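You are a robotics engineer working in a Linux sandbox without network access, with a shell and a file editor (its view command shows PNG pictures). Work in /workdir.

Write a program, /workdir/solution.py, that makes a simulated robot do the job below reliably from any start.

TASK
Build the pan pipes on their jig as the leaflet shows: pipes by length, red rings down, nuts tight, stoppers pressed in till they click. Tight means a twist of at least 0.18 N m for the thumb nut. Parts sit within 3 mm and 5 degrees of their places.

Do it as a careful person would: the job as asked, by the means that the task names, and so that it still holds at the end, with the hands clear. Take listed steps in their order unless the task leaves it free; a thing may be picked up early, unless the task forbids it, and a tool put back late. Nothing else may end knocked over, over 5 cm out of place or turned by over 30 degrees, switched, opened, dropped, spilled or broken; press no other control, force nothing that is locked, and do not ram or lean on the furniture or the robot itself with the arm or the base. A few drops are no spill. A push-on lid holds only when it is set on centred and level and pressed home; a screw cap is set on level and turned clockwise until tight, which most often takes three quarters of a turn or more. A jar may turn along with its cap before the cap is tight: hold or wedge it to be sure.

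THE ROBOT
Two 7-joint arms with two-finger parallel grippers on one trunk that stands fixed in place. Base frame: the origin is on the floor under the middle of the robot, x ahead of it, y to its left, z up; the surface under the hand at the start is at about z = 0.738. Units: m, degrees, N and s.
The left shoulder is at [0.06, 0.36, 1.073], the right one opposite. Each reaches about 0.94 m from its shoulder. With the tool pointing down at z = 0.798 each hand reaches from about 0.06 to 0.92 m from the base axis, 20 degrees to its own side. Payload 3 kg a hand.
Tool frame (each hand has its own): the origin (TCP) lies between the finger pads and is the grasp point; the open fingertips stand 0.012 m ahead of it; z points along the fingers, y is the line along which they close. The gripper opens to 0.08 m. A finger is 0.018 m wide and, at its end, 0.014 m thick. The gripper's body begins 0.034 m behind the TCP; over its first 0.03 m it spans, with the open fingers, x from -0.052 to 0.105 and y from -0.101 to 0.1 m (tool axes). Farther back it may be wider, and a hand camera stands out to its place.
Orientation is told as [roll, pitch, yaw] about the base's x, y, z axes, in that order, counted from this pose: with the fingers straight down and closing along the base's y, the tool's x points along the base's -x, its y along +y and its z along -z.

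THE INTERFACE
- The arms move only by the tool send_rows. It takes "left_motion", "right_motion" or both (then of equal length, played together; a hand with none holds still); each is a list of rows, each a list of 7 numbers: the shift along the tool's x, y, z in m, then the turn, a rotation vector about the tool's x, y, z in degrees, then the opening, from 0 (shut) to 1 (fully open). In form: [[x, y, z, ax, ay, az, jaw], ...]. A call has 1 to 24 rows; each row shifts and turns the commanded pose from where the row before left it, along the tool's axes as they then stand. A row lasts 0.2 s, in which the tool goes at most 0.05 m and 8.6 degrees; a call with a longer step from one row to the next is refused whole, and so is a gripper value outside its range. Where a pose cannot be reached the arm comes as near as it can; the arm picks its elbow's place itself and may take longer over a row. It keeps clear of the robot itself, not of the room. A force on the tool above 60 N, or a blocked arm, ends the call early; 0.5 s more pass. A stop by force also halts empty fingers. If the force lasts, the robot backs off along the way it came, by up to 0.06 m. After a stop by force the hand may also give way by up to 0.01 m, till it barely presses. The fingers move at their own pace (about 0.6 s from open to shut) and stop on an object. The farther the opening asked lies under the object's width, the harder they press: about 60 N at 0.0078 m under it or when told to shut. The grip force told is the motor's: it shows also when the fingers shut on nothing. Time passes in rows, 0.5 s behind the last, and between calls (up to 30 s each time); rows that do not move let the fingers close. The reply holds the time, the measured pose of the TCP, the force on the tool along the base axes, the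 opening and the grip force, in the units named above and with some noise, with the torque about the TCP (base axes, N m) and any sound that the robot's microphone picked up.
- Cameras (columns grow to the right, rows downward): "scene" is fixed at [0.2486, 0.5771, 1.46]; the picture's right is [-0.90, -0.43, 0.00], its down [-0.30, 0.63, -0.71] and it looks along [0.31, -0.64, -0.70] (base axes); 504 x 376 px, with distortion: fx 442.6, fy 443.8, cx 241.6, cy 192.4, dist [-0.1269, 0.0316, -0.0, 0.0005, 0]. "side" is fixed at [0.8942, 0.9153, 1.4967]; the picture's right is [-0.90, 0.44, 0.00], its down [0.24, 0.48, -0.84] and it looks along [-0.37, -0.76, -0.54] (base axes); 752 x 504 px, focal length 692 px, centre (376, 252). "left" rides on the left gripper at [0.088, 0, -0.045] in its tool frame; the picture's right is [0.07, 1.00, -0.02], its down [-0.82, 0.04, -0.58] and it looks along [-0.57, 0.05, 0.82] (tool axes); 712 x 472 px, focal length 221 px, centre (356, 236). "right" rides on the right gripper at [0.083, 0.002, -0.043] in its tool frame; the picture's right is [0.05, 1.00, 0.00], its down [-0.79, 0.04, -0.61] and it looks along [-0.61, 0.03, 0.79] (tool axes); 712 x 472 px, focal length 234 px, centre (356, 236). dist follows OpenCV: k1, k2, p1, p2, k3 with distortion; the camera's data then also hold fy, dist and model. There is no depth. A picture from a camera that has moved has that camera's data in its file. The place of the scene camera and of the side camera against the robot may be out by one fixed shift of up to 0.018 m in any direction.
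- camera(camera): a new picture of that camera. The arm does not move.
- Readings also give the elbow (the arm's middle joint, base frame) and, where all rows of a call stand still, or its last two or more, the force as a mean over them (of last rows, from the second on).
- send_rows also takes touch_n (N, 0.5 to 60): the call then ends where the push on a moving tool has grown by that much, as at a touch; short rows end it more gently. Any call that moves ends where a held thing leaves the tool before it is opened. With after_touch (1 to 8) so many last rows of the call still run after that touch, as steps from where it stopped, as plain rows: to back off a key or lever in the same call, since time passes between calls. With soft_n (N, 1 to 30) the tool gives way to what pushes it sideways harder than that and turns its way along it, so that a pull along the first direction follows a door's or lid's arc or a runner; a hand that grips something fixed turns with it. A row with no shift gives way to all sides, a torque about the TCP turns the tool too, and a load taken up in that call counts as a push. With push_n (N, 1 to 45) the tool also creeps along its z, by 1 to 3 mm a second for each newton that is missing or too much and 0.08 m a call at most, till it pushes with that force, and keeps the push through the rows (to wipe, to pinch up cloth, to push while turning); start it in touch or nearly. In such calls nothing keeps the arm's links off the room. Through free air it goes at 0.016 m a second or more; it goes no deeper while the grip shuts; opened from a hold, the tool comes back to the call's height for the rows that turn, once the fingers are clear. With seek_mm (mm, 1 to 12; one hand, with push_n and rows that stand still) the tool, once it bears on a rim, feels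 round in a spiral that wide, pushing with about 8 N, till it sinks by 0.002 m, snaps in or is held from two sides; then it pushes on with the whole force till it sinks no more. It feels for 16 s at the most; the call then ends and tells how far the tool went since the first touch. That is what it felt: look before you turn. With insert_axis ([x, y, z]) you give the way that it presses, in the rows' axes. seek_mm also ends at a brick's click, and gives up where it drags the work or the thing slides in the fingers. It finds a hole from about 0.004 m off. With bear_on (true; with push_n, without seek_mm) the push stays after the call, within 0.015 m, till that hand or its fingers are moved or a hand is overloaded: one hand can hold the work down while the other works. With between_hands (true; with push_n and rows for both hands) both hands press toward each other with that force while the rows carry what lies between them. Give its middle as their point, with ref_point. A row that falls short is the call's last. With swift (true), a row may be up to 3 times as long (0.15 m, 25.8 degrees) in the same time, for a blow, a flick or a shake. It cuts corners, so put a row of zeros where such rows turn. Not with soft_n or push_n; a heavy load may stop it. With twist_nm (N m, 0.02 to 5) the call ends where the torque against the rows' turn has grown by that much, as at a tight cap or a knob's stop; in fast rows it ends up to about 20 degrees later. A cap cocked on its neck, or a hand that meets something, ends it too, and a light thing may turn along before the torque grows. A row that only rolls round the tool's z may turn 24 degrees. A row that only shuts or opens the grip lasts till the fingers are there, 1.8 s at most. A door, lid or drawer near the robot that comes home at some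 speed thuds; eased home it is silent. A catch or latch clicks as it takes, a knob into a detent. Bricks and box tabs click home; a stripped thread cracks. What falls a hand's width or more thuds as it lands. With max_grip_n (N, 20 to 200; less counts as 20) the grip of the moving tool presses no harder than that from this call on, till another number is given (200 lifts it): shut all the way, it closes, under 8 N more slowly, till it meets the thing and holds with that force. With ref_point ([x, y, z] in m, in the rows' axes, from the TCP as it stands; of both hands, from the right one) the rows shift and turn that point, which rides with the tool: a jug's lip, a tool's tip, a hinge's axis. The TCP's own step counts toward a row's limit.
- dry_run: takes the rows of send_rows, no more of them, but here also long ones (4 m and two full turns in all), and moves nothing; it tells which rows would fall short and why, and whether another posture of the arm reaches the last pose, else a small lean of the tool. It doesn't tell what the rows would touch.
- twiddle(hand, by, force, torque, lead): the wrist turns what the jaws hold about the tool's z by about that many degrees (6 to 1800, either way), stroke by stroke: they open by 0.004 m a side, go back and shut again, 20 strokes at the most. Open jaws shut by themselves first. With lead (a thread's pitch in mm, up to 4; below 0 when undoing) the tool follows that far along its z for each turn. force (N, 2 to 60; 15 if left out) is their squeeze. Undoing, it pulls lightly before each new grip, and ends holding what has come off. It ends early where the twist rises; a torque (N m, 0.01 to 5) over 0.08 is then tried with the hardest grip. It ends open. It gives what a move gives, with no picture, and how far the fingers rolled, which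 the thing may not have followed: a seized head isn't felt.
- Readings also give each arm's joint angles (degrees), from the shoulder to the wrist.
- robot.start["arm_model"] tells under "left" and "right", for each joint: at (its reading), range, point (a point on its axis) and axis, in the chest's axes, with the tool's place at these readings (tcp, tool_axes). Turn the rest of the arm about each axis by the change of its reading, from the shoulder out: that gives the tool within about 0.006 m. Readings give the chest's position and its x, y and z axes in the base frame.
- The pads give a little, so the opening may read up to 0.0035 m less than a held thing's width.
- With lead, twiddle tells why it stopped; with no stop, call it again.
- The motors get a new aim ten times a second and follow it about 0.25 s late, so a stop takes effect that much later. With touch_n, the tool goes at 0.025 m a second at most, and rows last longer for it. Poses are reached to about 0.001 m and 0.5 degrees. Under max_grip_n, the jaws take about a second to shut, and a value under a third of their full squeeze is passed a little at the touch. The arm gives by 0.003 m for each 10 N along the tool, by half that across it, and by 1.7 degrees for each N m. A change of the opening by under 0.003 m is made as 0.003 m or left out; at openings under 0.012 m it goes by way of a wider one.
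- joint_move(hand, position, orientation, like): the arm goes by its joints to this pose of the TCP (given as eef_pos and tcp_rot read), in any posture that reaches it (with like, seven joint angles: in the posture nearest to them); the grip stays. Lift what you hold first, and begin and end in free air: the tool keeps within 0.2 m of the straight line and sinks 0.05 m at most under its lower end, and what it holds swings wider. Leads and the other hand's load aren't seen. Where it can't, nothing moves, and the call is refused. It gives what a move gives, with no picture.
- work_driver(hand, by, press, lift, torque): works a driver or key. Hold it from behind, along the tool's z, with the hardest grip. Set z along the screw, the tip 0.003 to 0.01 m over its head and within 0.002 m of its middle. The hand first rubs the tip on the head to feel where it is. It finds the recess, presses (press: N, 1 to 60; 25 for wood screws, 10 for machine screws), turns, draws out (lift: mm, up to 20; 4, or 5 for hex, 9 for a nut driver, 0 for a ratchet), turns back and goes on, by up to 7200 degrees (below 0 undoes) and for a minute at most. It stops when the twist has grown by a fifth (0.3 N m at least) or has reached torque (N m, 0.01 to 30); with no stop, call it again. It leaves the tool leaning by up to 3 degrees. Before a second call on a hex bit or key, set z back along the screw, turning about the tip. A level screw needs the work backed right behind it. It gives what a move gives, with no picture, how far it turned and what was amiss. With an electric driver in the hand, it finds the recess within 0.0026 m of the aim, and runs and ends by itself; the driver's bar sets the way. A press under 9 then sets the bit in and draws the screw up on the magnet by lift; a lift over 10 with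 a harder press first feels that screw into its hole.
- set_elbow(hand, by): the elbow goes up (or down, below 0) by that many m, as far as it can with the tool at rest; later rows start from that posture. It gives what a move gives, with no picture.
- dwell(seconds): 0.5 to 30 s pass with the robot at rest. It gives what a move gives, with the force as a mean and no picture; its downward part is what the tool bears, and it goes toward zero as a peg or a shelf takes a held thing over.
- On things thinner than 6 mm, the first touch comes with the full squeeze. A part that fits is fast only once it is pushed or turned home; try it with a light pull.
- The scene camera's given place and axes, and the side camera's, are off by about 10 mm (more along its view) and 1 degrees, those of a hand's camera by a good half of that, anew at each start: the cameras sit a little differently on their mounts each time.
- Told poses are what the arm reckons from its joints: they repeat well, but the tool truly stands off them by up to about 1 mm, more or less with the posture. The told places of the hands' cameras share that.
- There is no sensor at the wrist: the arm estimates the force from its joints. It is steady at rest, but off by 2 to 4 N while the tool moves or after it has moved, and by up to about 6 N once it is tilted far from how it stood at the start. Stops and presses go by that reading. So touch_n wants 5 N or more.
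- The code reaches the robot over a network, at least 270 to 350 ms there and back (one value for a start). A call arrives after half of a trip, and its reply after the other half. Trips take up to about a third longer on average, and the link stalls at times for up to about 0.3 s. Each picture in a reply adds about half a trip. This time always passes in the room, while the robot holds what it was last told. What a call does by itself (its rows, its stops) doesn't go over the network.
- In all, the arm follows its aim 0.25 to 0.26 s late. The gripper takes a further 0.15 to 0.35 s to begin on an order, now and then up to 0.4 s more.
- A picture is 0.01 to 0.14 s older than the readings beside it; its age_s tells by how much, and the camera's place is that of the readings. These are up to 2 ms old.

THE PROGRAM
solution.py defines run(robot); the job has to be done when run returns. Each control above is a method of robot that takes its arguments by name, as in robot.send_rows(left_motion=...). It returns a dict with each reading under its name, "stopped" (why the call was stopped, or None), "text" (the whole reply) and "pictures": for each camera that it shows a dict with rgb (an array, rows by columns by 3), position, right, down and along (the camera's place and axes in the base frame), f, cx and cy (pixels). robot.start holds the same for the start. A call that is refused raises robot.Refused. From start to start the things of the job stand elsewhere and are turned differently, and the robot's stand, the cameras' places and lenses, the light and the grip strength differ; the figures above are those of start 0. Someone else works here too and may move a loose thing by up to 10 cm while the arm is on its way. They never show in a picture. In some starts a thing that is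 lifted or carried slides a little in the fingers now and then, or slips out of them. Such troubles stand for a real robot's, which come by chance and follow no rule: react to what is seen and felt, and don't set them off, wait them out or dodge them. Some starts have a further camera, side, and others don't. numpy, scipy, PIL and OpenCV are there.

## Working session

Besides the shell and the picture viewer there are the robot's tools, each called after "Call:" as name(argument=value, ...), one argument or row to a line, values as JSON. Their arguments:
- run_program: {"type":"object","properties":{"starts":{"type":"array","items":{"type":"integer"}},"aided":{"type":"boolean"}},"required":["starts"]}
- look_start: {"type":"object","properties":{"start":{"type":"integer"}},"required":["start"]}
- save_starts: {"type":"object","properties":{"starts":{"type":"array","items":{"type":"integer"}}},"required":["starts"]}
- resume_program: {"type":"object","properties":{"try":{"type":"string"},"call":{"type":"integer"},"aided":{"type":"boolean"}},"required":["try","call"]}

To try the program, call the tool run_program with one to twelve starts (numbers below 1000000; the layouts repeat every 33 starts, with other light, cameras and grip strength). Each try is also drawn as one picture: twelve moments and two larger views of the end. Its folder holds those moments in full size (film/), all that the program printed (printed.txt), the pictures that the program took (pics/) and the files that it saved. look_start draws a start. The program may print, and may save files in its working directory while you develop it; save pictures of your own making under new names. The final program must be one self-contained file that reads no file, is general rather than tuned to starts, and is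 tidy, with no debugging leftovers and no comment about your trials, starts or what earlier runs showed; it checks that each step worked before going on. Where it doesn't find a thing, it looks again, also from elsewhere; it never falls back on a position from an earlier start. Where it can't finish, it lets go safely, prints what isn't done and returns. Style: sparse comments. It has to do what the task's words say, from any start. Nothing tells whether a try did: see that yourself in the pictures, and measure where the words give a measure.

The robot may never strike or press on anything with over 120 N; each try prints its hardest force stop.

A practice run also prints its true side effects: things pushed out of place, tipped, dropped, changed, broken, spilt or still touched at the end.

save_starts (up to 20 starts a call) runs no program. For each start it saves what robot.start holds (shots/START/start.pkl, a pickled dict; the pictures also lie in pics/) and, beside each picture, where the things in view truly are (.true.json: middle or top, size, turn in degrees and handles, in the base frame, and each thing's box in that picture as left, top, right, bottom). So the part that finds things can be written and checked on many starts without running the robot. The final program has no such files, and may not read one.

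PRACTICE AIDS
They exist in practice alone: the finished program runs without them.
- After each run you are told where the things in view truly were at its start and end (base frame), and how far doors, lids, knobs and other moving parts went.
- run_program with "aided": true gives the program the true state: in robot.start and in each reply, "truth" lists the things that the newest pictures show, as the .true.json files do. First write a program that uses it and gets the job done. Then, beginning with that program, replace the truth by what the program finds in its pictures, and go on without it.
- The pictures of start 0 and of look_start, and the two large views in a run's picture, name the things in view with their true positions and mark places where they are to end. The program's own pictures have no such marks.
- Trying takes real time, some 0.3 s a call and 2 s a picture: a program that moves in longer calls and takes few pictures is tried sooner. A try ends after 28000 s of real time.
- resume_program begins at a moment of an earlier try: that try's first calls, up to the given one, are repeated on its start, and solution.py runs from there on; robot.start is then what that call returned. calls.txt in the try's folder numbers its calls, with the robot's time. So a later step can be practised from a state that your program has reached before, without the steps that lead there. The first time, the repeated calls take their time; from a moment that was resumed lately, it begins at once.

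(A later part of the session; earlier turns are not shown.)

Call:
run_program(
  starts=[5,16,18,13,4,9],
)

```text
start 5: the program ran to its end; ended at 1284 s after 695 calls; force stops 0; side effects: none; picture: runs/027_start5/film.png
truly, at the start (base frame, m): post band middle [0.498, 0.189, 0.79], turned -94.0 degrees; plain band middle [0.457, -0.139, 0.765], turned 68.0 degrees; cane pipe middle [0.736, 0.262, 0.855], turned -70.0 degrees; cane pipe middle [0.695, 0.332, 0.844], turned -112.0 degrees; cane pipe middle [0.698, -0.231, 0.835], turned 171.0 degrees; cane pipe middle [0.675, -0.319, 0.822], turned -99.0 degrees; cane pipe middle [0.655, 0.28, 0.815], turned 149.0 degrees; cane pipe middle [0.591, -0.312, 0.805], turned -129.0 degrees; cane pipe middle [0.599, -0.235, 0.8], turned 2.0 degrees; cane pipe middle [0.631, 0.335, 0.795], turned -19.0 degrees; thumb nut middle [0.588, 0.295, 0.761], turned 62.0 degrees; thumb nut middle [0.545, -0.285, 0.761], turned -174.0 degrees; pipe stopper middle [0.547, 0.197, 0.763], turned -152.0 degrees; pipe stopper middle [0.554, 0.164, 0.763], turned -156.0 degrees; pipe stopper middle [0.531, 0.059, 0.763], turned -134.0 degrees; pipe stopper middle [0.568, 0.06, 0.766], turned -74.0 degrees
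truly, at the end (base frame, m): post band middle [0.662, 0.011, 0.815], turned -94.0 degrees; plain band middle [0.663, 0.01, 0.826], turned 86.0 degrees; cane pipe middle [0.736, 0.262, 0.855], turned -70.0 degrees; cane pipe middle [0.695, 0.332, 0.844], turned -112.0 degrees; cane pipe middle [0.698, -0.231, 0.835], turned 171.0 degrees; cane pipe middle [0.675, -0.319, 0.822], turned -99.0 degrees; cane pipe middle [0.655, 0.28, 0.815], turned 149.0 degrees; cane pipe middle [0.591, -0.313, 0.805], turned -129.0 degrees; cane pipe middle [0.599, -0.235, 0.8], turned 2.0 degrees; cane pipe middle [0.631, 0.335, 0.795], turned -19.0 degrees; thumb nut middle [0.507, 0.129, 0.767], turned 91.0 degrees; thumb nut middle [0.653, -0.119, 0.838], turned 84.0 degrees; pipe stopper middle [0.547, 0.197, 0.764], turned -152.0 degrees; pipe stopper middle [0.554, 0.164, 0.764], turned -156.0 degrees; pipe stopper middle [0.531, 0.059, 0.764], turned -134.0 degrees; pipe stopper middle [0.568, 0.06, 0.766], turned -74.0 degrees
fit the left nut: the nut does not go in
fit the left nut: the nut does not go in
fit the left nut: no nut is within reach
The pan pipes are built.

start 16: the program ran to its end; ended at 1202 s after 607 calls; force stops 0; side effects: none; picture: runs/027_start16/film.png
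truly, at the start (base frame, m): post band middle [0.547, 0.013, 0.776], turned -98.0 degrees; plain band middle [0.501, -0.321, 0.754], turned 82.0 degrees; cane pipe middle [0.76, 0.116, 0.842], turned 62.0 degrees; cane pipe middle [0.725, -0.444, 0.831], turned -65.0 degrees; cane pipe middle [0.64, -0.474, 0.822], turned 79.0 degrees; cane pipe middle [0.684, -0.499, 0.808], turned -51.0 degrees; cane pipe middle [0.765, 0.056, 0.801], turned -47.0 degrees; cane pipe middle [0.686, 0.065, 0.791], turned -15.0 degrees; cane pipe middle [0.688, 0.134, 0.786], turned -160.0 degrees; cane pipe middle [0.657, -0.407, 0.781], turned -49.0 degrees; thumb nut middle [0.649, 0.096, 0.747], turned 47.0 degrees; thumb nut middle [0.547, -0.377, 0.747], turned -116.0 degrees; pipe stopper middle [0.633, -0.015, 0.749], turned 76.0 degrees; pipe stopper middle [0.617, -0.07, 0.749], turned 57.0 degrees; pipe stopper middle [0.635, -0.113, 0.749], turned 117.0 degrees; pipe stopper middle [0.583, -0.127, 0.749], turned 135.0 degrees
truly, at the end (base frame, m): post band middle [0.709, -0.178, 0.801], turned 85.0 degrees; plain band middle [0.709, -0.178, 0.812], turned 85.0 degrees; cane pipe middle [0.76, 0.116, 0.842], turned 62.0 degrees; cane pipe middle [0.725, -0.444, 0.831], turned -65.0 degrees; cane pipe middle [0.64, -0.474, 0.822], turned 79.0 degrees; cane pipe middle [0.684, -0.499, 0.808], turned -51.0 degrees; cane pipe middle [0.765, 0.056, 0.801], turned -47.0 degrees; cane pipe middle [0.686, 0.065, 0.791], turned -15.0 degrees; cane pipe middle [0.688, 0.134, 0.786], turned -160.0 degrees; cane pipe middle [0.657, -0.407, 0.781], turned -49.0 degrees; thumb nut middle [0.72, -0.048, 0.824], turned -160.0 degrees; thumb nut middle [0.698, -0.309, 0.824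], turned -132.0 degrees; pipe stopper middle [0.633, -0.015, 0.749], turned 76.0 degrees; pipe stopper middle [0.617, -0.07, 0.749], turned 57.0 degrees; pipe stopper middle [0.663, -0.083, 0.749], turned -166.0 degrees; pipe stopper middle [0.574, -0.125, 0.749], turned -158.0 degrees
fit the post band: the right arm was stopped: harness: caught again
fit the post band: the post band slipped out of the fingers
fit the plain band: the plain band slipped out of the fingers
The pan pipes are built.

start 18: the program ran to its end; ended at 1107 s after 570 calls; force stops 0; side effects: none; picture: runs/027_start18/film.png
truly, at the start (base frame, m): post band middle [0.498, 0.273, 0.787], turned -81.0 degrees; plain band middle [0.514, -0.051, 0.762], turned 83.0 degrees; cane pipe middle [0.657, 0.455, 0.851], turned 10.0 degrees; cane pipe middle [0.735, -0.181, 0.84], turned 41.0 degrees; cane pipe middle [0.749, -0.115, 0.831], turned -141.0 degrees; cane pipe middle [0.687, 0.381, 0.818], turned 118.0 degrees; cane pipe middle [0.603, 0.37, 0.812], turned 23.0 degrees; cane pipe middle [0.692, -0.158, 0.802], turned 89.0 degrees; cane pipe middle [0.59, 0.427, 0.796], turned -106.0 degrees; cane pipe middle [0.67, -0.114, 0.792], turned 28.0 degrees; thumb nut middle [0.531, 0.37, 0.758], turned -17.0 degrees; thumb nut middle [0.588, -0.173, 0.758], turned 74.0 degrees; pipe stopper middle [0.542, 0.307, 0.76], turned 153.0 degrees; pipe stopper middle [0.429, 0.241, 0.75], turned 51.0 degrees; pipe stopper middle [0.617, 0.184, 0.76], turned -44.0 degrees; pipe stopper middle [0.437, 0.169, 0.75], turned -148.0 degrees
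truly, at the end (base frame, m): post band middle [0.683, 0.134, 0.812], turned -84.0 degrees; plain band middle [0.683, 0.134, 0.822], turned 96.0 degrees; cane pipe middle [0.657, 0.455, 0.851], turned 10.0 degrees; cane pipe middle [0.735, -0.181, 0.84], turned 41.0 degrees; cane pipe middle [0.749, -0.115, 0.831], turned -141.0 degrees; cane pipe middle [0.687, 0.381, 0.818], turned 118.0 degrees; cane pipe middle [0.603, 0.37, 0.812], turned 23.0 degrees; cane pipe middle [0.692, -0.158, 0.802], turned 89.0 degrees; cane pipe middle [0.59, 0.427, 0.796], turned -106.0 degrees; cane pipe middle [0.67, -0.114, 0.792], turned 28.0 degrees; thumb nut middle [0.697, 0.006, 0.834], turned 142.0 degrees; thumb nut middle [0.669, 0.262, 0.834], turned -2.0 degrees; pipe stopper middle [0.542, 0.307, 0.76], turned 153.0 degrees; pipe stopper middle [0.429, 0.241, 0.75], turned 51.0 degrees; pipe stopper middle [0.597, 0.182, 0.76], turned -52.0 degrees; pipe stopper middle [0.437, 0.169, 0.75], turned -148.0 degrees
fit the post band: the post band slipped out of the fingers
The pan pipes are built.

start 13: the program ran to its end; ended at 665 s after 338 calls; force stops 0; side effects: none; picture: runs/027_start13/film.png
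truly, at the start (base frame, m): post band middle [0.557, -0.025, 0.783], turned 80.0 degrees; plain band middle [0.489, -0.357, 0.757], turned 74.0 degrees; cane pipe middle [0.741, -0.482, 0.851], turned 89.0 degrees; cane pipe middle [0.796, 0.088, 0.839], turned -83.0 degrees; cane pipe middle [0.71, 0.064, 0.83], turned 29.0 degrees; cane pipe middle [0.723, -0.527, 0.816], turned -16.0 degrees; cane pipe middle [0.796, 0.05, 0.809], turned 33.0 degrees; cane pipe middle [0.724, 0.143, 0.798], turned 91.0 degrees; cane pipe middle [0.647, -0.517, 0.793], turned 118.0 degrees; cane pipe middle [0.657, -0.452, 0.788], turned 12.0 degrees; thumb nut middle [0.624, 0.116, 0.753], turned -170.0 degrees; thumb nut middle [0.603, -0.44, 0.753], turned 39.0 degrees; pipe stopper middle [0.639, 0.008, 0.755], turned 3.0 degrees; pipe stopper middle [0.589, -0.074, 0.755], turned 160.0 degrees; pipe stopper middle [0.511, -0.086, 0.755], turned 169.0 degrees; pipe stopper middle [0.613, -0.169, 0.758], turned 36.0 degrees
truly, at the end (base frame, m): post band middle [0.715, -0.208, 0.809], turned 82.0 degrees; plain band middle [0.715, -0.208, 0.82], turned 82.0 degrees; cane pipe middle [0.741, -0.482, 0.851], turned 89.0 degrees; cane pipe middle [0.796, 0.088, 0.839], turned -83.0 degrees; cane pipe middle [0.71, 0.064, 0.83], turned 29.0 degrees; cane pipe middle [0.723, -0.527, 0.816], turned -16.0 degrees; cane pipe middle [0.796, 0.05, 0.809], turned 33.0 degrees; cane pipe middle [0.724, 0.143, 0.798], turned 91.0 degrees; cane pipe middle [0.647, -0.517, 0.793], turned 118.0 degrees; cane pipe middle [0.657, -0.452, 0.788], turned 12.0 degrees; thumb nut middle [0.734, -0.073, 0.832], turned 48.0 degrees; thumb nut middle [0.697, -0.342, 0.832], turned 80.0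 degrees; pipe stopper middle [0.639, 0.008, 0.755], turned 3.0 degrees; pipe stopper middle [0.589, -0.074, 0.755], turned 160.0 degrees; pipe stopper middle [0.511, -0.086, 0.755], turned 169.0 degrees; pipe stopper middle [0.613, -0.169, 0.758], turned 36.0 degrees
The pan pipes are built.

start 4: the program ran to its end; ended at 907 s after 496 calls; force stops 0; side effects: none; picture: runs/027_start4/film.png
truly, at the start (base frame, m): post band middle [0.477, 0.215, 0.786], turned -79.0 degrees; plain band middle [0.568, -0.153, 0.763], turned 105.0 degrees; cane pipe middle [0.803, -0.162, 0.852], turned -156.0 degrees; cane pipe middle [0.684, 0.337, 0.841], turned -119.0 degrees; cane pipe middle [0.736, -0.186, 0.832], turned 4.0 degrees; cane pipe middle [0.809, -0.205, 0.818], turned 150.0 degrees; cane pipe middle [0.612, 0.373, 0.811], turned -170.0 degrees; cane pipe middle [0.66, 0.423, 0.801], turned -107.0 degrees; cane pipe middle [0.627, 0.335, 0.795], turned -81.0 degrees; cane pipe middle [0.772, -0.237, 0.79], turned 139.0 degrees; thumb nut middle [0.544, 0.298, 0.756], turned -141.0 degrees; thumb nut middle [0.641, -0.207, 0.756], turned 143.0 degrees; pipe stopper middle [0.542, 0.212, 0.758], turned -62.0 degrees; pipe stopper middle [0.554, 0.195, 0.758], turned -86.0 degrees; pipe stopper middle [0.61, 0.148, 0.758], turned 177.0 degrees; pipe stopper middle [0.575, 0.053, 0.758], turned 118.0 degrees
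truly, at the end (base frame, m): post band middle [0.71, 0.08, 0.811], turned -76.0 degrees; plain band middle [0.71, 0.08, 0.822], turned 104.0 degrees; cane pipe middle [0.803, -0.162, 0.852], turned -156.0 degrees; cane pipe middle [0.684, 0.337, 0.841], turned -119.0 degrees; cane pipe middle [0.736, -0.186, 0.832], turned 4.0 degrees; cane pipe middle [0.809, -0.205, 0.818], turned 150.0 degrees; cane pipe middle [0.612, 0.373, 0.811], turned -170.0 degrees; cane pipe middle [0.66, 0.423, 0.801], turned -107.0 degrees; cane pipe middle [0.627, 0.335, 0.795], turned -81.0 degrees; cane pipe middle [0.772, -0.237, 0.79], turned 139.0 degrees; thumb nut middle [0.678, 0.21, 0.834], turned 94.0 degrees; thumb nut middle [0.742, -0.05, 0.834], turned -170.0 degrees; pipe stopper middle [0.542, 0.212, 0.758], turned -62.0 degrees; pipe stopper middle [0.554, 0.195, 0.758], turned -86.0 degrees; pipe stopper middle [0.61, 0.148, 0.758], turned 177.0 degrees; pipe stopper middle [0.575, 0.053, 0.758], turned 118.0 degrees
The pan pipes are built.

start 9: the program ran to its end; ended at 777 s after 387 calls; force stops 0; side effects: none; picture: runs/027_start9/film.png
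truly, at the start (base frame, m): post band middle [0.481, 0.152, 0.791], turned -94.0 degrees; plain band middle [0.451, -0.181, 0.769], turned 88.0 degrees; cane pipe middle [0.683, -0.293, 0.857], turned -8.0 degrees; cane pipe middle [0.592, -0.331, 0.846], turned 10.0 degrees; cane pipe middle [0.588, -0.282, 0.837], turned -79.0 degrees; cane pipe middle [0.724, 0.232, 0.823], turned 26.0 degrees; cane pipe middle [0.694, 0.27, 0.816], turned -159.0 degrees; cane pipe middle [0.646, -0.351, 0.806], turned 83.0 degrees; cane pipe middle [0.614, 0.308, 0.8], turned -105.0 degrees; cane pipe middle [0.627, 0.225, 0.796], turned -87.0 degrees; thumb nut middle [0.526, 0.224, 0.761], turned -21.0 degrees; thumb nut middle [0.401, -0.225, 0.751], turned 159.0 degrees; pipe stopper middle [0.602, 0.176, 0.764], turned 123.0 degrees; pipe stopper middle [0.505, 0.132, 0.764], turned -44.0 degrees; pipe stopper middle [0.516, 0.029, 0.764], turned 82.0 degrees; pipe stopper middle [0.576, -0.004, 0.764], turned -147.0 degrees
truly, at the end (base frame, m): post band middle [0.649, -0.029, 0.816], turned -94.0 degrees; plain band middle [0.649, -0.03, 0.827], turned 86.0 degrees; cane pipe middle [0.683, -0.293, 0.857], turned -8.0 degrees; cane pipe middle [0.592, -0.331, 0.846], turned 10.0 degrees; cane pipe middle [0.588, -0.282, 0.837], turned -79.0 degrees; cane pipe middle [0.724, 0.232, 0.823], turned 26.0 degrees; cane pipe middle [0.694, 0.27, 0.816], turned -159.0 degrees; cane pipe middle [0.646, -0.351, 0.806], turned 83.0 degrees; cane pipe middle [0.614, 0.308, 0.8], turned -105.0 degrees; cane pipe middle [0.627, 0.225, 0.796], turned -87.0 degrees; thumb nut middle [0.658, 0.102, 0.839], turned 69.0 degrees; thumb nut middle [0.639, -0.161, 0.839], turned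 -138.0 degrees; pipe stopper middle [0.602, 0.176, 0.764], turned 123.0 degrees; pipe stopper middle [0.527, 0.121, 0.764], turned 151.0 degrees; pipe stopper middle [0.516, 0.029, 0.764], turned 82.0 degrees; pipe stopper middle [0.576, -0.004, 0.764], turned -147.0 degrees
The pan pipes are built.
```

```bash
cd /workdir/dev; for s in 5 16 18 13 4 9; do echo "== $s"; ./sm 027_start$s | sed 's/ sw-*[0-9]*//g; s/ w-*\.[0-9]*//g' | tail -n +2 | head -5| cut -c1-230; grep -h "FOUND nut" ../runs/027_start$s/log.txt | tr -s ' ' | head -3; done; grep -h ELBOW ../runs/027*/log.txt | head
```

```text
== 5
#41 84s fit post band: [r1 c10] d3.4 rub ok.68
#71 174s fit plain band: [r1 c9] ok.64
#95 214s flip a nut:
#114 253s fit right nut:********** [l1 c40 rest nut] [l1 c11] d6.0
#349 686s fit left nut:* [r1 c12] [l-1 c26 rest nut] d-3.1 [r0 c26] d13.5 noi d13.7 noi d13.7 noi d13.6 noi d13.2 noi d13.6 noi d13.4 noi d9.9 noi d13.3 noi d10.3 noi !'the nut does not go in') d-3.0 [r0 c27] d10.0 noi d13.5 noi d
 691.0 #352 FOUND nut [-21, 60, 6] yaw 0 tilt 0
== 16
#41 87s fit post band: [r1 c9] !'the right arm was stopped: harness: caught again') [r1 c12] !'the post band slipped out of the fingers')**** [r0 c41 rest post band] GONE [r0 c42 rest post band] d-2.2 [r1 c12] d7.2 rub d7.1 noi ok
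#175 393s fit plain band: [r1 c7] [r1 c8] !'the plain band slipped out of the fingers')* [r1 c36 rest plain band] GONE [r1 c35 rest plain band] [r1 c8] ok.64
#253 543s flip a nut:
#272 583s fit right nut:* [r1 c7] d6.7
#394 816s fit left nut: [r1 c15] [r-1 c38 rest nut] d-3.4 [r0 c24] dry [r0 c22] d12.1 noi d12.0 noi d12.3 noi d12.3 noi d12.2 noi d12.3 noi d12.6 noi d12.3 noi d6.6
 590.3 #276 FOUND nut [161, 63, 6] yaw 0 tilt 0
== 18
#41 84s fit post band: [l1 c9] !'the post band slipped out of the fingers')**** [l0 c18 rest post band] d-1.6 d-3.0 [r0 c30 rest post band] GONE [r0 c28 rest post band] d-2.5 d-2.6 [l1 c11] GONE [l1 c21 rest post band] [l1 c13] d3
#179 393s fit plain band: [l1 c8] ok.65
#204 437s flip a nut:
#223 476s fit right nut:**** [l1 c7] d4.1
#375 750s fit left nut: [r-1 c17 rest nut] d-3.1 [r0 c24] dry [r-1 c21 rest nut] [l1 c23] d4.5
 503.9 #239 FOUND nut [-114, 63, 6] yaw -0 tilt 180
== 13
#41 85s fit post band: [r1 c9] ok.68
#67 159s fit plain band: [r1 c9] ok.62
#91 199s flip a nut:
#110 241s fit right nut:* [r1 c12] [r1 c16] MISSED d6.8
#201 412s fit left nut: [r-1 c19 rest nut] d-3.7 [r0 c22] dry [r-1 c26 rest nut] [r1 c13] d12.7 noi d11.2 noi d5.7
 247.9 #114 FOUND nut [-106, 63, 6] yaw 0 tilt 0
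== 4
#41 82s fit post band: [l1 c10] d8.2 rub ok.64
#70 168s fit plain band: [l1 c7] ok.60
#95 211s flip a nut:
#114 251s fit right nut:********** [l-1 c25 rest nut] d-2.5 [l0 c25] dry d13.5 noi d13.2 noi d13.3 noi d13.6 noi d13.6 noi d13.6 noi d6.8
#370 682s fit left nut: [l1 c8] d5.6
 306.8 #148 FOUND nut [123, 66, 6] yaw -0 tilt 180
== 9
#41 84s fit post band: [r1 c11] ok.67
#67 161s fit plain band: [r1 c8] ok.66
#91 201s flip a nut:
#110 244s fit right nut:* [r1 c11] d5.5 MISSED
#216 460s fit left nut: [l1 c12] [l-1 c18 rest nut] d-3.2 [r0 c23] d12.0 noi d11.7 noi d5.9
 251.5 #114 FOUND nut [-154, 60, 6] yaw 0 tilt 0
 233.5 #97   ELBOW [0.013, 0.2981, 1.3901] [-14.9, -23.0, 35.6, 131.6, 14.2, 68.1, 13.0] 
 285.9 #124   ELBOW [0.269, -0.1919, 1.259] [33.3, 41.3, 18.0, 60.7, 6.2, 100.2, -137.0] 
1104.5 #569   ELBOW [0.0279, 0.3409, 1.3981] [7.3, -19.2, 15.9, 132.2, 5.7, 66.5, 20.1] 
 899.2 #493   ELBOW [0.206, 0.295, 1.3578] [37.9, 15.6, -27.4, 94.5, 7.3, 71.7, 78.4] 
 503.2 #239   ELBOW [0.0192, 0.32, 1.3951] [-4.6, -20.9, 26.6, 131.8, 9.8, 67.2, 16.8] 
```

```bash
cd /workdir; wc -l src/*; cat src/a_geom* src/b_vision*
```

```text
   215 src/a_geom.py
   253 src/b_vision.py
   292 src/c_bench.py
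   231 src/d_arm.py
   313 src/e_plan.py
   468 src/f_job.py
   142 src/z_debug.py
  1914 total
"""Builds the pan pipes on their jig, guided by the two hand cameras. Lengths in mm, angles in degrees."""
import itertools
from collections import namedtuple
from contextlib import suppress
from functools import cached_property, lru_cache, partial

import cv2
import numpy as np
from scipy.optimize import least_squares
from scipy.spatial.transform import Rotation

norm, inv = np.linalg.norm, np.linalg.inv
UP = np.array([0., 0., 1.])
WOOD, GREEN, RED, DULL = range(4)

# Nominal sizes; the kit's scale is measured.
BAND_THICK, POST_X, POST_TOP, COLLAR_TOP = 11.7, 130.5, 55.5, 33.4
JIG_TOP, POCKET_FLOOR, POCKET_TOP = 20.7, 31.8, 38.9
BAND_TOP = POCKET_FLOOR + COLLAR_TOP + BAND_THICK
LEVELS = 0, -10, 10.2, JIG_TOP, POCKET_TOP, POCKET_FLOOR + BAND_THICK, BAND_TOP
NUT_HEIGHT, PIPE_RADIUS, SHANK, STOPPER_HEIGHT = 12.4, 8.3, 9.9, 22.3
HOLES_X = 23.05 * (3.5 - np.arange(8))
RINGS_X = 48. * (3.5 - np.arange(8))
PIPES = {f'pipe {i + 1}': 202.1 * k for i, k in enumerate((1, 8 / 9, 4 / 5, 2 / 3, 3 / 5, 1 / 2, 4 / 9, 2 / 5))}
KIT = {'post band': 1, 'plain band': 1, 'nut': 2, **dict.fromkeys(PIPES, 1), 'stopper': 8}
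# For a small thing: where its bulk is along its axis, and the bulk's height and the axis' tilt in each stance.
STANCES = {'stopper': (15.5, (8, 93), (15.7, 0), (6.6, 180)), 'nut': (8, (12, 90), (8, 0), (4.4, 180))}
# A finger in steps from its tip: half its width, its inner and outer face, and the span along the tool.
FINGER = (9, 0, 14.7, (6, 12.3)), (9, 0, 17, (0, 6)), (9, 0, 20, (-8, 0)), (10, 4, 24, (-19, -8)), (11, 9, 27, (-34, -19))


def box(x, y, z, colour=WOOD):
    return [*((a + b) / 2 for a, b in (x, y, z)), *(abs(a - b) / 2 for a, b in (x, y, z)), False, colour, 0]


def rod(x, y, radius, z, colour=WOOD, flare=0.):
    return [x, y, sum(z) / 2, radius, radius, (z[1] - z[0]) / 2, True, colour, flare]


def make_shapes():
    """Solids (centre, half sizes, round, colour, flare at the foot) and hole mouths (x, y, z, radius) of each kind of thing."""
    band = [box((-144.8, 144.8), (-14.3, 14.3), (0, BAND_THICK), DULL)]
    holes = [(x, 0, BAND_THICK, 8.95) for x in HOLES_X]
    jig, posts = [box((-158.7, 158.7), (-38, 38), (6, JIG_TOP))], []
    pegs = [rod(x, y, 5.7, (0, 26)) for x, y in ((240, -79), (240, -156), (317, -65), (317, -137),
                                                 (-240, -79), (-240, -156), (-317, -69), (-317, -146))]
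    for s in (1, -1):
        jig += [box((113.2 * s, 157 * s), (-26.7, 26.7), (JIG_TOP, POCKET_FLOOR)),
                box((145.3 * s, 157 * s), (-26.7, 26.7), (POCKET_FLOOR, POCKET_TOP))]
        jig += [box((113.2 * s, 145.3 * s), (15 * t, 26.7 * t), (POCKET_FLOOR, POCKET_TOP)) for t in (1, -1)]
        posts += [rod(POST_X * s, 0, 5.75, (BAND_THICK, COLLAR_TOP)), rod(POST_X * s, 0, 2.8, (COLLAR_TOP, POST_TOP))]
        pegs += [box((x * s - 5, x * s + 5), (61, 89.5), (0, 7.6)) for x in (60.5, 275.5)]
    shapes = {
        'rings': ([rod(x, 0, 12.5, (0, 10.2)) for x in RINGS_X], [(x, 0, 10.2, 6.2) for x in RINGS_X]),
        'pegs': (pegs, []),
        'jig': (jig, []),
        'post band': (band + posts, holes),
        'plain band': (band, holes + [(x, 0, BAND_THICK, 3.15) for x in (POST_X, -POST_X)]),
        'nut': ([rod(0, 0, 12, (3.7, NUT_HEIGHT)), rod(0, 0, 6.4, (0, 3.7))], [(0, 0, z, 2.7) for z in (NUT_HEIGHT, 0)]),
        'stopper': ([rod(0, 0, 5.85, (.6, SHANK)), rod(0, 0, 7.6, (SHANK, 21.4), GREEN, .6)], []),
    }
    for name, length in PIPES.items():
        shapes[name] = ([rod(0, 0, PIPE_RADIUS, (2, 8.7), RED), rod(0, 0, PIPE_RADIUS, (8.7, length))],
                        [(0, 0, length, 6.45)])
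    return {kind: (np.array(solids, float), holes) for kind, (solids, holes) in shapes.items()}


SHAPES = make_shapes()


def twist(step):
    T = np.eye(4)
    T[:3, :3], T[:3, 3] = cv2.Rodrigues(np.radians(step[3:6]))[0], step[:3]
    return T


def pose(at=(0, 0, 0), yaw=0., pitch=0., roll=0.):
    return twist([*at, 0, 0, yaw]) @ twist([0, 0, 0, 0, pitch, 0]) @ twist([0, 0, 0, roll, 0, 0])


def apply(T, points):
    return np.asarray(points, float) @ T[:3, :3].T + T[:3, 3]


def apart(a, b, shift, turn):
    step = inv(a) @ b
    return norm(step[:3, 3]) > shift or np.trace(step) < 2 + 2 * np.cos(np.radians(turn))


def unit(v):
    return v / (norm(v, axis=-1, keepdims=True) + 1e-12)


def heading(v):
    return np.degrees(np.arctan2(v[1], v[0]))


def wrap(angle):
    return (angle + 180) % 360 - 180


def around(radians):
    return np.stack([np.cos(radians), np.sin(radians), np.zeros_like(radians)], -1)


def spaced(n):
    return (np.arange(n) + .5) / n * 2 - 1


@lru_cache
def surface_points(kind):
    points = []
    for *values, round_, _, _ in SHAPES[kind][0]:
        centre, half = np.reshape(values, (2, 3))
        x, y, z = (np.linspace(-h, h, int(h / 3) + 2) for h in half)
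        if round_:
            rim = np.vstack([around(spaced(max(14, int(2.5 * half[0]))) * np.pi) * half[0], np.zeros(3)])
            points += [centre + rim + h * UP for h in z]
        else:
            points.append(centre + list(itertools.product(x, y, z[[0, -1] if 'band' in kind else [-1]])))
    return np.vstack(points)


class Thing:
    """A rigid body of boxes and upright cylinders. Its z points up once it is built in, from its lowest face."""

    def __init__(self, kind, T, scale=1., shape=None):
        self.kind, self.T, self.scale = kind, T, scale
        self.solids, self.holes = shape or SHAPES[kind]
        self.height = (self.solids[:, 2] + self.solids[:, 5]).max()
        self.radius = norm(np.abs(self.solids[:, :3] - UP * self.height / 2) + self.solids[:, 3:6], axis=1).max() * scale

    def world(self, points):
        return apply(self.T, np.multiply(points, self.scale))

    def local(self, points):
        return (points - self.T[:3, 3]) @ self.T[:3, :3] / self.scale

    @property
    def middle(self):
        return self.world([0, 0, self.height / 2])

    def cloud(self, swell=1.):
        return self.world(surface_points(self.kind) * [swell, swell, 1])

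    def extents(self, carrier):
        """The lower and upper corners of boxes round the solids, with the thing riding on the carrier pose."""
        T = carrier @ self.T
        centres, halves = apply(T, self.solids[:, :3] * self.scale), self.solids[:, 3:6] @ np.abs(T[:3, :3].T) * self.scale
        return centres - halves, centres + halves

    def distance(self, points):
        x, y, z = np.abs(self.local(points).T.copy()[:, None] - self.solids.T[:3, :, None])
        half_x, half_y, half_z, round_ = self.solids.T[3:7, :, None]
        offset = np.array([np.sqrt(x * x + round_ * y * y) - half_x, np.where(round_, -np.inf, y - half_y), z - half_z])
        return (norm(np.maximum(offset, 0), axis=0) + np.minimum(offset.max(0), 0)).min(0) * self.scale

    def hides(self, eye, points, margin):
        eye = self.local(eye)
        rays = (self.local(points) - eye)[:, None] + 1e-9
        centre, half = self.solids[:, :3] - eye, self.solids[:, 3:6] + margin
        near, far = (centre - half * np.sign(rays)) / rays, (centre + half * np.sign(rays)) / rays
        a, b = (rays[..., :2] ** 2).sum(2), (rays[..., :2] * centre[:, :2]).sum(2)
        root = np.sqrt(np.maximum(b * b - a * ((centre[:, :2] ** 2).sum(1) - half[:, 0] ** 2), 0))
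        round_ = self.solids[:, 6] > 0
        near[:, round_, :2], far[:, round_, :2] = ((b - root) / a)[:, round_, None], ((b + root) / a)[:, round_, None]
        near = near.max(2)
        return ((near < far.min(2)) & (near > 0) & (near < 1)).any(1)

    def outline(self, eye):
        """Points on the edges seen from eye, with the step along the edge, the outward way and the inner colour."""
        e, parts = self.local(eye), []

        def line(middle, half, outward, colour):
            n = int(np.clip(norm(half) / 1.2, 2, 16))
            parts.append(np.hstack([middle + spaced(n)[:, None] * half,
                                    np.tile([*half * 2 / n, *outward, colour], (n, 1))]))

        def arc(centre, radius, middle, span, sign, colour):
            n = int(np.clip(radius * span * 2, 6, 28) if sign < 0 else np.clip(radius * span / 2, 5, 16))
            out = around(middle + spaced(n) * span)
            parts.append(np.hstack([centre + out * radius, np.cross(UP, out) * radius * span * 2 / n, out * sign,
                                    np.full((n, 1), colour)]))

        for *values, round_, colour, flare in self.solids:
            centre, half = np.reshape(values, (2, 3))
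            to, axes = e - centre, np.diag(half)
            if round_:
                facing, span = np.arctan2(to[1], to[0]), np.arccos(min(half[0] / norm(to[:2]), .999))
                for s in (1, -1):
                    out = around(facing + s * span)
                    line(centre + out * (half[0] + flare / 2), axes[2] - out * flare / 2, out, colour)
                    rim = (facing + np.pi, np.pi - span) if to[2] * s > half[2] else (facing, span)
                    arc(centre + s * axes[2], half[0] + flare * (s < 0), *rim, 1, colour)
            else:
                for (i, j, k), s in itertools.product(itertools.permutations(range(3)), (1, -1)):
                    if abs(to[i]) > half[i] and not (to[j] * s > half[j] and j > i):
                        line(centre + np.sign(to[i]) * axes[i] + s * axes[j], axes[k], unit(s * axes[j]), colour)
        for *centre, radius in self.holes:
            outward = UP if centre[2] else -UP
            if (e - centre) @ outward > 0:
                arc(centre + .12 * outward, radius, 0, np.pi, -1, DULL if 'band' in self.kind else WOOD)
        rows, R = np.vstack(parts), self.T[:3, :3]
        points, along, outward = self.world(rows[:, :3]), rows[:, 3:6] @ R.T, rows[:, 6:9] @ R.T
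        keep = (self.distance(points + .4 * outward) > .1) & ~self.hides(eye, points, -.15)
        return points[keep], along[keep], outward[keep], rows[keep, 9].astype(int)


def hand_thing(T, gap):
    solids = [box((-21, 21), (-102, 102), (-112, -34)), box((-53, -21), (-20, 20), (-112, -42)),
              box((70, 118), (-26, 26), (-90, -44)), box((21, 95), (-22, 22), (-130, -72)),
              box((-33, 33), (-90, 90), (-160, -80)), rod(0, 0, 48, (-290, -112))]
    for s, (half, inner, outer, z) in itertools.product((1, -1), FINGER):
        solids.append(box((-half, half), (s * (gap / 2 + inner), s * (gap / 2 + outer)), z))
    return Thing('hand', T, shape=(np.array(solids, float), []))
def sample(image, uv):
    uv = np.asarray(uv, 'f4')
    values = cv2.remap(image, uv.reshape(-1, uv.shape[-2], 2), None, cv2.INTER_CUBIC)
    return values.reshape(uv.shape[:-1] + image.shape[2:])


def blur(image, sigma):
    return cv2.GaussianBlur(image, (0, 0), sigma)


def slopes(image):
    return cv2.Scharr(image, cv2.CV_32F, 1, 0) / 32, cv2.Scharr(image, cv2.CV_32F, 0, 1) / 32


def ramp(values, low, high):
    return np.clip((values - low) / (high - low), 0, 1)


class Camera:
    """What is learnt about a hand camera: how it truly sits, and its colour cast."""

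    def __init__(self):
        self.mount, self.gain = np.eye(4), np.ones(3)


class View:
    def __init__(self, picture, camera, hand):
        self.rgb, self.f, self.camera, self.carried = np.asarray(picture['rgb']), picture['f'], camera, [hand]
        self.centre = np.array([picture['cx'], picture['cy']]) - .5
        self.told = pose(np.multiply(picture['position'], 1000))
        u, _, vt = np.linalg.svd(np.transpose([picture[axis] for axis in ('right', 'down', 'along')]))
        self.told[:3, :3] = u @ vt

    @property
    def T(self):
        return self.told @ self.camera.mount

    @property
    def eye(self):
        return self.T[:3, 3]

    def project(self, points):
        seen = apply(inv(self.T), points)
        return self.centre + self.f * seen[..., :2] / np.maximum(seen[..., 2:], 1)

    def ray(self, uv):
        xy = (uv - self.centre) / self.f
        return unit(np.concatenate([xy, np.ones_like(xy[..., :1])], -1) @ self.T[:3, :3].T)

    def on_level(self, uv, z):
        ray = self.ray(uv)
        return self.eye + ray * (z - self.eye[2]) / np.minimum(ray[..., 2:], -1e-3)

    def in_line(self, thing, others):
        eye = self.eye
        across = np.eye(3) - np.outer(*[unit(thing.middle - eye)] * 2)
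        return [other for other in others if norm(across @ (other.middle - eye)) < thing.radius + other.radius]

    def shows(self, points, scene=()):
        uv = self.project(points)
        seen = ((uv > 4) & (uv < np.array(self.rgb.shape[1::-1]) - 5)).all(1)
        for thing in (*self.carried, *scene):
            seen[seen] = ~thing.hides(self.eye, points[seen], .8 if thing in self.carried else -.15)
        return seen

    def shows_wood(self, points):
        wood = sample(self.levels[0][1], self.project(points))[:, WOOD]
        return wood.sum() > 3 and (wood - .7) @ self.shows(points) > .5

    @cached_property
    def features(self):
        r, g, b = cv2.split(np.log(blur(self.rgb.astype('f4'), .5) * self.camera.gain.astype('f4') + 20))
        return cv2.merge([(r + g + b) / 3, r - b, 1.5 * (g - r)])

    @cached_property
    def redness(self):
        return np.maximum(-self.features[..., 2] - .2, 0) ** 2

    def tints(self, known):
        """How much each pixel looks like a band's wood and like brass; by half where a known thing may be the cause."""
        shade = np.ones(self.rgb.shape[:2], 'f4')
        for thing in known:
            for solid in thing.solids:
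                corners = thing.world(solid[:3] + solid[3:6] * list(itertools.product((1, -1), repeat=3)))
                cv2.fillConvexPoly(shade, cv2.convexHull(self.project(corners).round().astype('i4')), .5)
        bright, warm, green = cv2.split(self.features)
        wood = ramp(bright, 5.05, 4.85) * ramp(green, -.08, -.16) * ramp(warm, .7, .45)
        return cv2.merge([wood * shade, ramp(warm, .6, 1) * shade])

    @cached_property
    def levels(self):
        """Pyramid of edge direction (as a doubled angle) and of how wood-coloured, green and red each pixel is."""
        gx, gy = slopes(self.features)
        xx, yy, xy = (gx * gx).sum(2), (gy * gy).sum(2), (gx * gy).sum(2)
        strength = cv2.dilate(xx + yy, np.ones((3, 3))) + 3 * np.median(xx + yy) + 1e-4
        _, warm, green = cv2.split(blur(self.features, .6))
        leafy = ramp(np.minimum(green, green + 1.5 * warm), .06, .16)
        colours = [ramp(warm, .04, .14) * ramp(.15 * warm - green, -.03, .05), leafy, ramp(-green, .3, .5), 1 - leafy]
        levels = [(cv2.merge([(xx - yy) / strength, 2 * xy / strength]), cv2.merge(colours))]
        for _ in range(4):
            levels.append(tuple(cv2.pyrDown(image) for image in levels[-1]))
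        return levels

    def discs(self, frame, half, *rims):
        """Map, 1.5 mm a cell in the frame's plane, of how well each rim (radius, feature, sign) fits there."""
        to_plane = np.array([[1.5, 0, -half[0]], [0, 1.5, -half[1]], [0, 0, 0], [0, 0, 1]])
        lens = np.array([[self.f, 0, self.centre[0], 0], [0, self.f, self.centre[1], 0], [0, 0, 1, 0]])
        flat = cv2.warpPerspective(self.features, lens @ inv(self.T) @ frame @ to_plane,
                                   (int(half[0] / .75), int(half[1] / .75)),
                                   flags=cv2.INTER_CUBIC | cv2.WARP_INVERSE_MAP)
        score = 0
        for radius, feature, sign in rims:
            gx, gy = slopes(flat[..., feature])
            size = sign * (np.hypot(gx, gy) + .015)
            y, x = np.mgrid[-12:13, -12:13] * 1.5 + 1e-6
            ring = np.exp(-(np.hypot(x, y) - radius) ** 2 / 1.2)
            ring /= -ring.sum() * np.hypot(x, y) * len(rims)
            score = score + cv2.filter2D(gx / size, -1, ring * x) + cv2.filter2D(gy / size, -1, ring * y)
        return score, (frame @ to_plane)[:3]


class Trace:
    """The outline of a group of things in one view, and how it shifts there under small motions of the group."""

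    def __init__(self, group, view, scene, frame=np.eye(4)):
        self.view, parts, self.total = view, [], 1e-9
        for thing in group:
            points, along, outward, colour = thing.outline(view.eye)
            uv = view.project(points)
            step = view.project(points + along / 10) - uv
            weight = np.minimum(norm(step, axis=1) * 5, 1)
            normal = unit(step[:, ::-1] * [1, -1])
            normal *= np.sign(((view.project(points + outward / 10) - uv) * normal).sum(1))[:, None]
            seen = view.shows(points, view.in_line(thing, {*group, *scene} - {thing}))
            parts.append([a[seen] for a in (points, uv, normal, weight, colour)])
            self.total += weight.sum()
        points, self.uv, self.normal, self.weight, self.colour = map(np.concatenate, zip(*parts))
        arm, axes = points - frame[:3, 3], frame[:3, :3].T
        motions = [*axes, *(np.cross(axis, arm) * np.pi / 180 for axis in axes), arm / 100]
        self.shifts = np.array([view.project(points + m / 10) - self.uv for m in motions], 'f4') * 10
        self.share = self.weight.sum() / self.total

    def match(self, steps=np.zeros((1, 7)), level=0):
        """For each step, the summed weight of outline points that lie on an edge with the right colour inside."""
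        if not len(self.uv):
            return np.zeros(len(steps))
        edges, colours = self.view.levels[level]
        uv = (self.uv.astype('f4') + np.tensordot(steps.astype('f4'), self.shifts, 1)) / 2 ** level
        (nx, ny), normal = self.normal.T, self.normal.astype('f4')
        edge = sample(edges, uv)
        edge = edge[..., 0] * (nx * nx - ny * ny) + edge[..., 1] * 2 * nx * ny
        inner = sample(colours, (uv if level else uv.mean(0, keepdims=True)) - normal * (1 if level else 1.5))
        inner = inner[:, np.arange(len(nx)), self.colour]
        return (np.maximum(edge, 0) * (.15 + .85 * inner)) @ self.weight

    def score(self, level=0):
        return self.match(level=level)[0] / (self.weight.sum() + 2)

    def evidence(self, level=0):
        return self.match(level=level)[0] - .25 * self.weight.sum()


def fit(group, views, spread, scene=(), frame=None, rounds=2):
    """Moves the group onto the edges in the views; spread gives the doubt in x, y, z, their turns and size (%)."""
    random, spread = np.random.default_rng(0), np.array([*spread, 0][:7], float)
    frame = pose(group[0].middle, heading(group[0].T[:3, 0])) if frame is None else frame
    free, done = spread > 0, np.zeros(7)
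    for turn in range(rounds):
        traces = [Trace(group, view, scene, frame) for view in views]
        shifts = np.concatenate([trace.shifts for trace in traces], 1).reshape(7, -1)[free]
        if not shifts.size:
            return 0.
        pixels = shifts @ shifts.T * 2 / shifts.shape[1]
        mean, cov = np.zeros(free.sum()), np.diag(spread[free] ** 2)
        if turn:
            cov = inv(inv(cov) + pixels / 1.5 ** 2)
        for _ in range(16):
            width = np.sqrt(np.trace(cov @ pixels))
            if width < .12:
                break
            steps = np.zeros((60 * free.sum(), 7))
            steps[:, free] = random.multivariate_normal(mean, cov, len(steps))
            level = int(np.clip(np.log2(width / .9), 0, 4))
            scores = sum(trace.match(steps, level) for trace in traces)
            scores *= np.exp(-.004 * (((steps + done)[:, free] / spread[free]) ** 2).sum(1))
            best = steps[np.argsort(-scores)[:len(steps) // 8]][:, free]
            cov = .25 * cov + .75 * (np.atleast_2d(np.cov(best.T)) + .2 * np.outer(*[best.mean(0) - mean] * 2))
            mean = best.mean(0)
        step = np.zeros(7)
        step[free] = mean
        motion, done = frame @ twist(step) @ inv(frame), done + step
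        frame = motion @ frame
        for thing in group:
            thing.T, thing.scale = motion @ thing.T, thing.scale * (1 + step[6] / 100)
    return sum(trace.match(step[None])[0] for trace in traces) / (sum(t.weight.sum() for t in traces) + 2)


def peaks(image, threshold, count):
    rows, columns = np.nonzero((image == cv2.dilate(image, np.ones((7, 7)))) & (image > threshold))
    return np.c_[columns, rows][np.argsort(-image[rows, columns])[:count]].astype(float)


def find_discs(score, to_world, threshold, count):
    return [to_world @ [*peak, 1] for peak in peaks(score, threshold, count)]


def find_rows(score, to_world, places, count):
    """Poses of the best straight rows of discs at the given places, x pointing to the robot's left."""
    wide, found = cv2.dilate(score, np.ones((3, 3))) + score / 4, []
    ways = around(np.radians(np.arange(0, 360, .75)))[:, None, :2]
    for first, stretch in itertools.product(peaks(score, .4, 40), (.94, .96, .98, 1, 1.02, 1.04, 1.06)):
        cells = first + ways * ((places[0] - places) * stretch / 1.5)[:, None]
        totals = sample(wide, cells).mean(1)
        ends = np.c_[cells[totals.argmax(), [0, -1]], [1, 1]] @ to_world.T
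        found.append((totals.max(), ends.mean(0), heading(ends[0] - ends[1]) % 180))
    rows = []
    for total, middle, yaw in sorted(found, key=lambda row: -row[0]):
        if total > .45 and len(rows) < count and all(norm(apply(inv(T), middle) / [10, 1, 1]) > 15 for T in rows):
            rows.append(pose(middle, yaw))
    return rows


def find_blobs(view, image, z, radius, threshold, count):
    pixels = radius * view.f / (view.eye[2] - z)
    return peaks(blur(image, .55 * pixels), threshold, count)


def calibrate(sightings, rings):
    """Finds the camera's mount and the row of rings that explain where the views saw the rings' centres."""
    camera, centres = sightings[0][0].camera, np.array(rings.holes)[:, :3]

    def misses(q):
        camera.mount, rings.T, rings.scale = twist(q), pose(q[6:9], q[9]), q[10] / 100
        return np.concatenate([(view.project(rings.world(centres)) - uv)[seen].ravel() for view, uv, seen in sightings])

    start = np.r_[np.zeros(6), rings.T[:3, 3], heading(rings.T[:3, 0]), 100]
    doubt = np.array([8, 8, 8, .7, .7, .7, 30, 30, 10, 5, 3]) * 5
    best = least_squares(lambda q: np.r_[misses(q), (q - start) / doubt], start, loss='soft_l1', f_scale=.4).x
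    return np.sqrt(np.mean(misses(best) ** 2))


def centre_rings(rings, views):
    """Slides the row by whole rings to where most of them are seen."""
    rows = [Thing('rings', rings.T @ pose([x * rings.scale, 0, 0]), rings.scale) for x in RINGS_X[:5] - RINGS_X[2]]
    rings.T = max(rows, key=lambda row: sum(Trace([row], view, ()).evidence() for view in views)).T


def sight_rings(view, rings, doubt):
    seen = Thing('rings', rings.T, rings.scale)
    fit([seen], [view], (doubt, doubt, doubt / 2, 0, 0, 1))
    score = fit([seen], [view], (1, 1, 2, 0, .7, .4))
    centres = seen.world(np.array(seen.holes)[:, :3])
    return (view, view.project(centres), view.shows(centres)) if score > .4 else None
```

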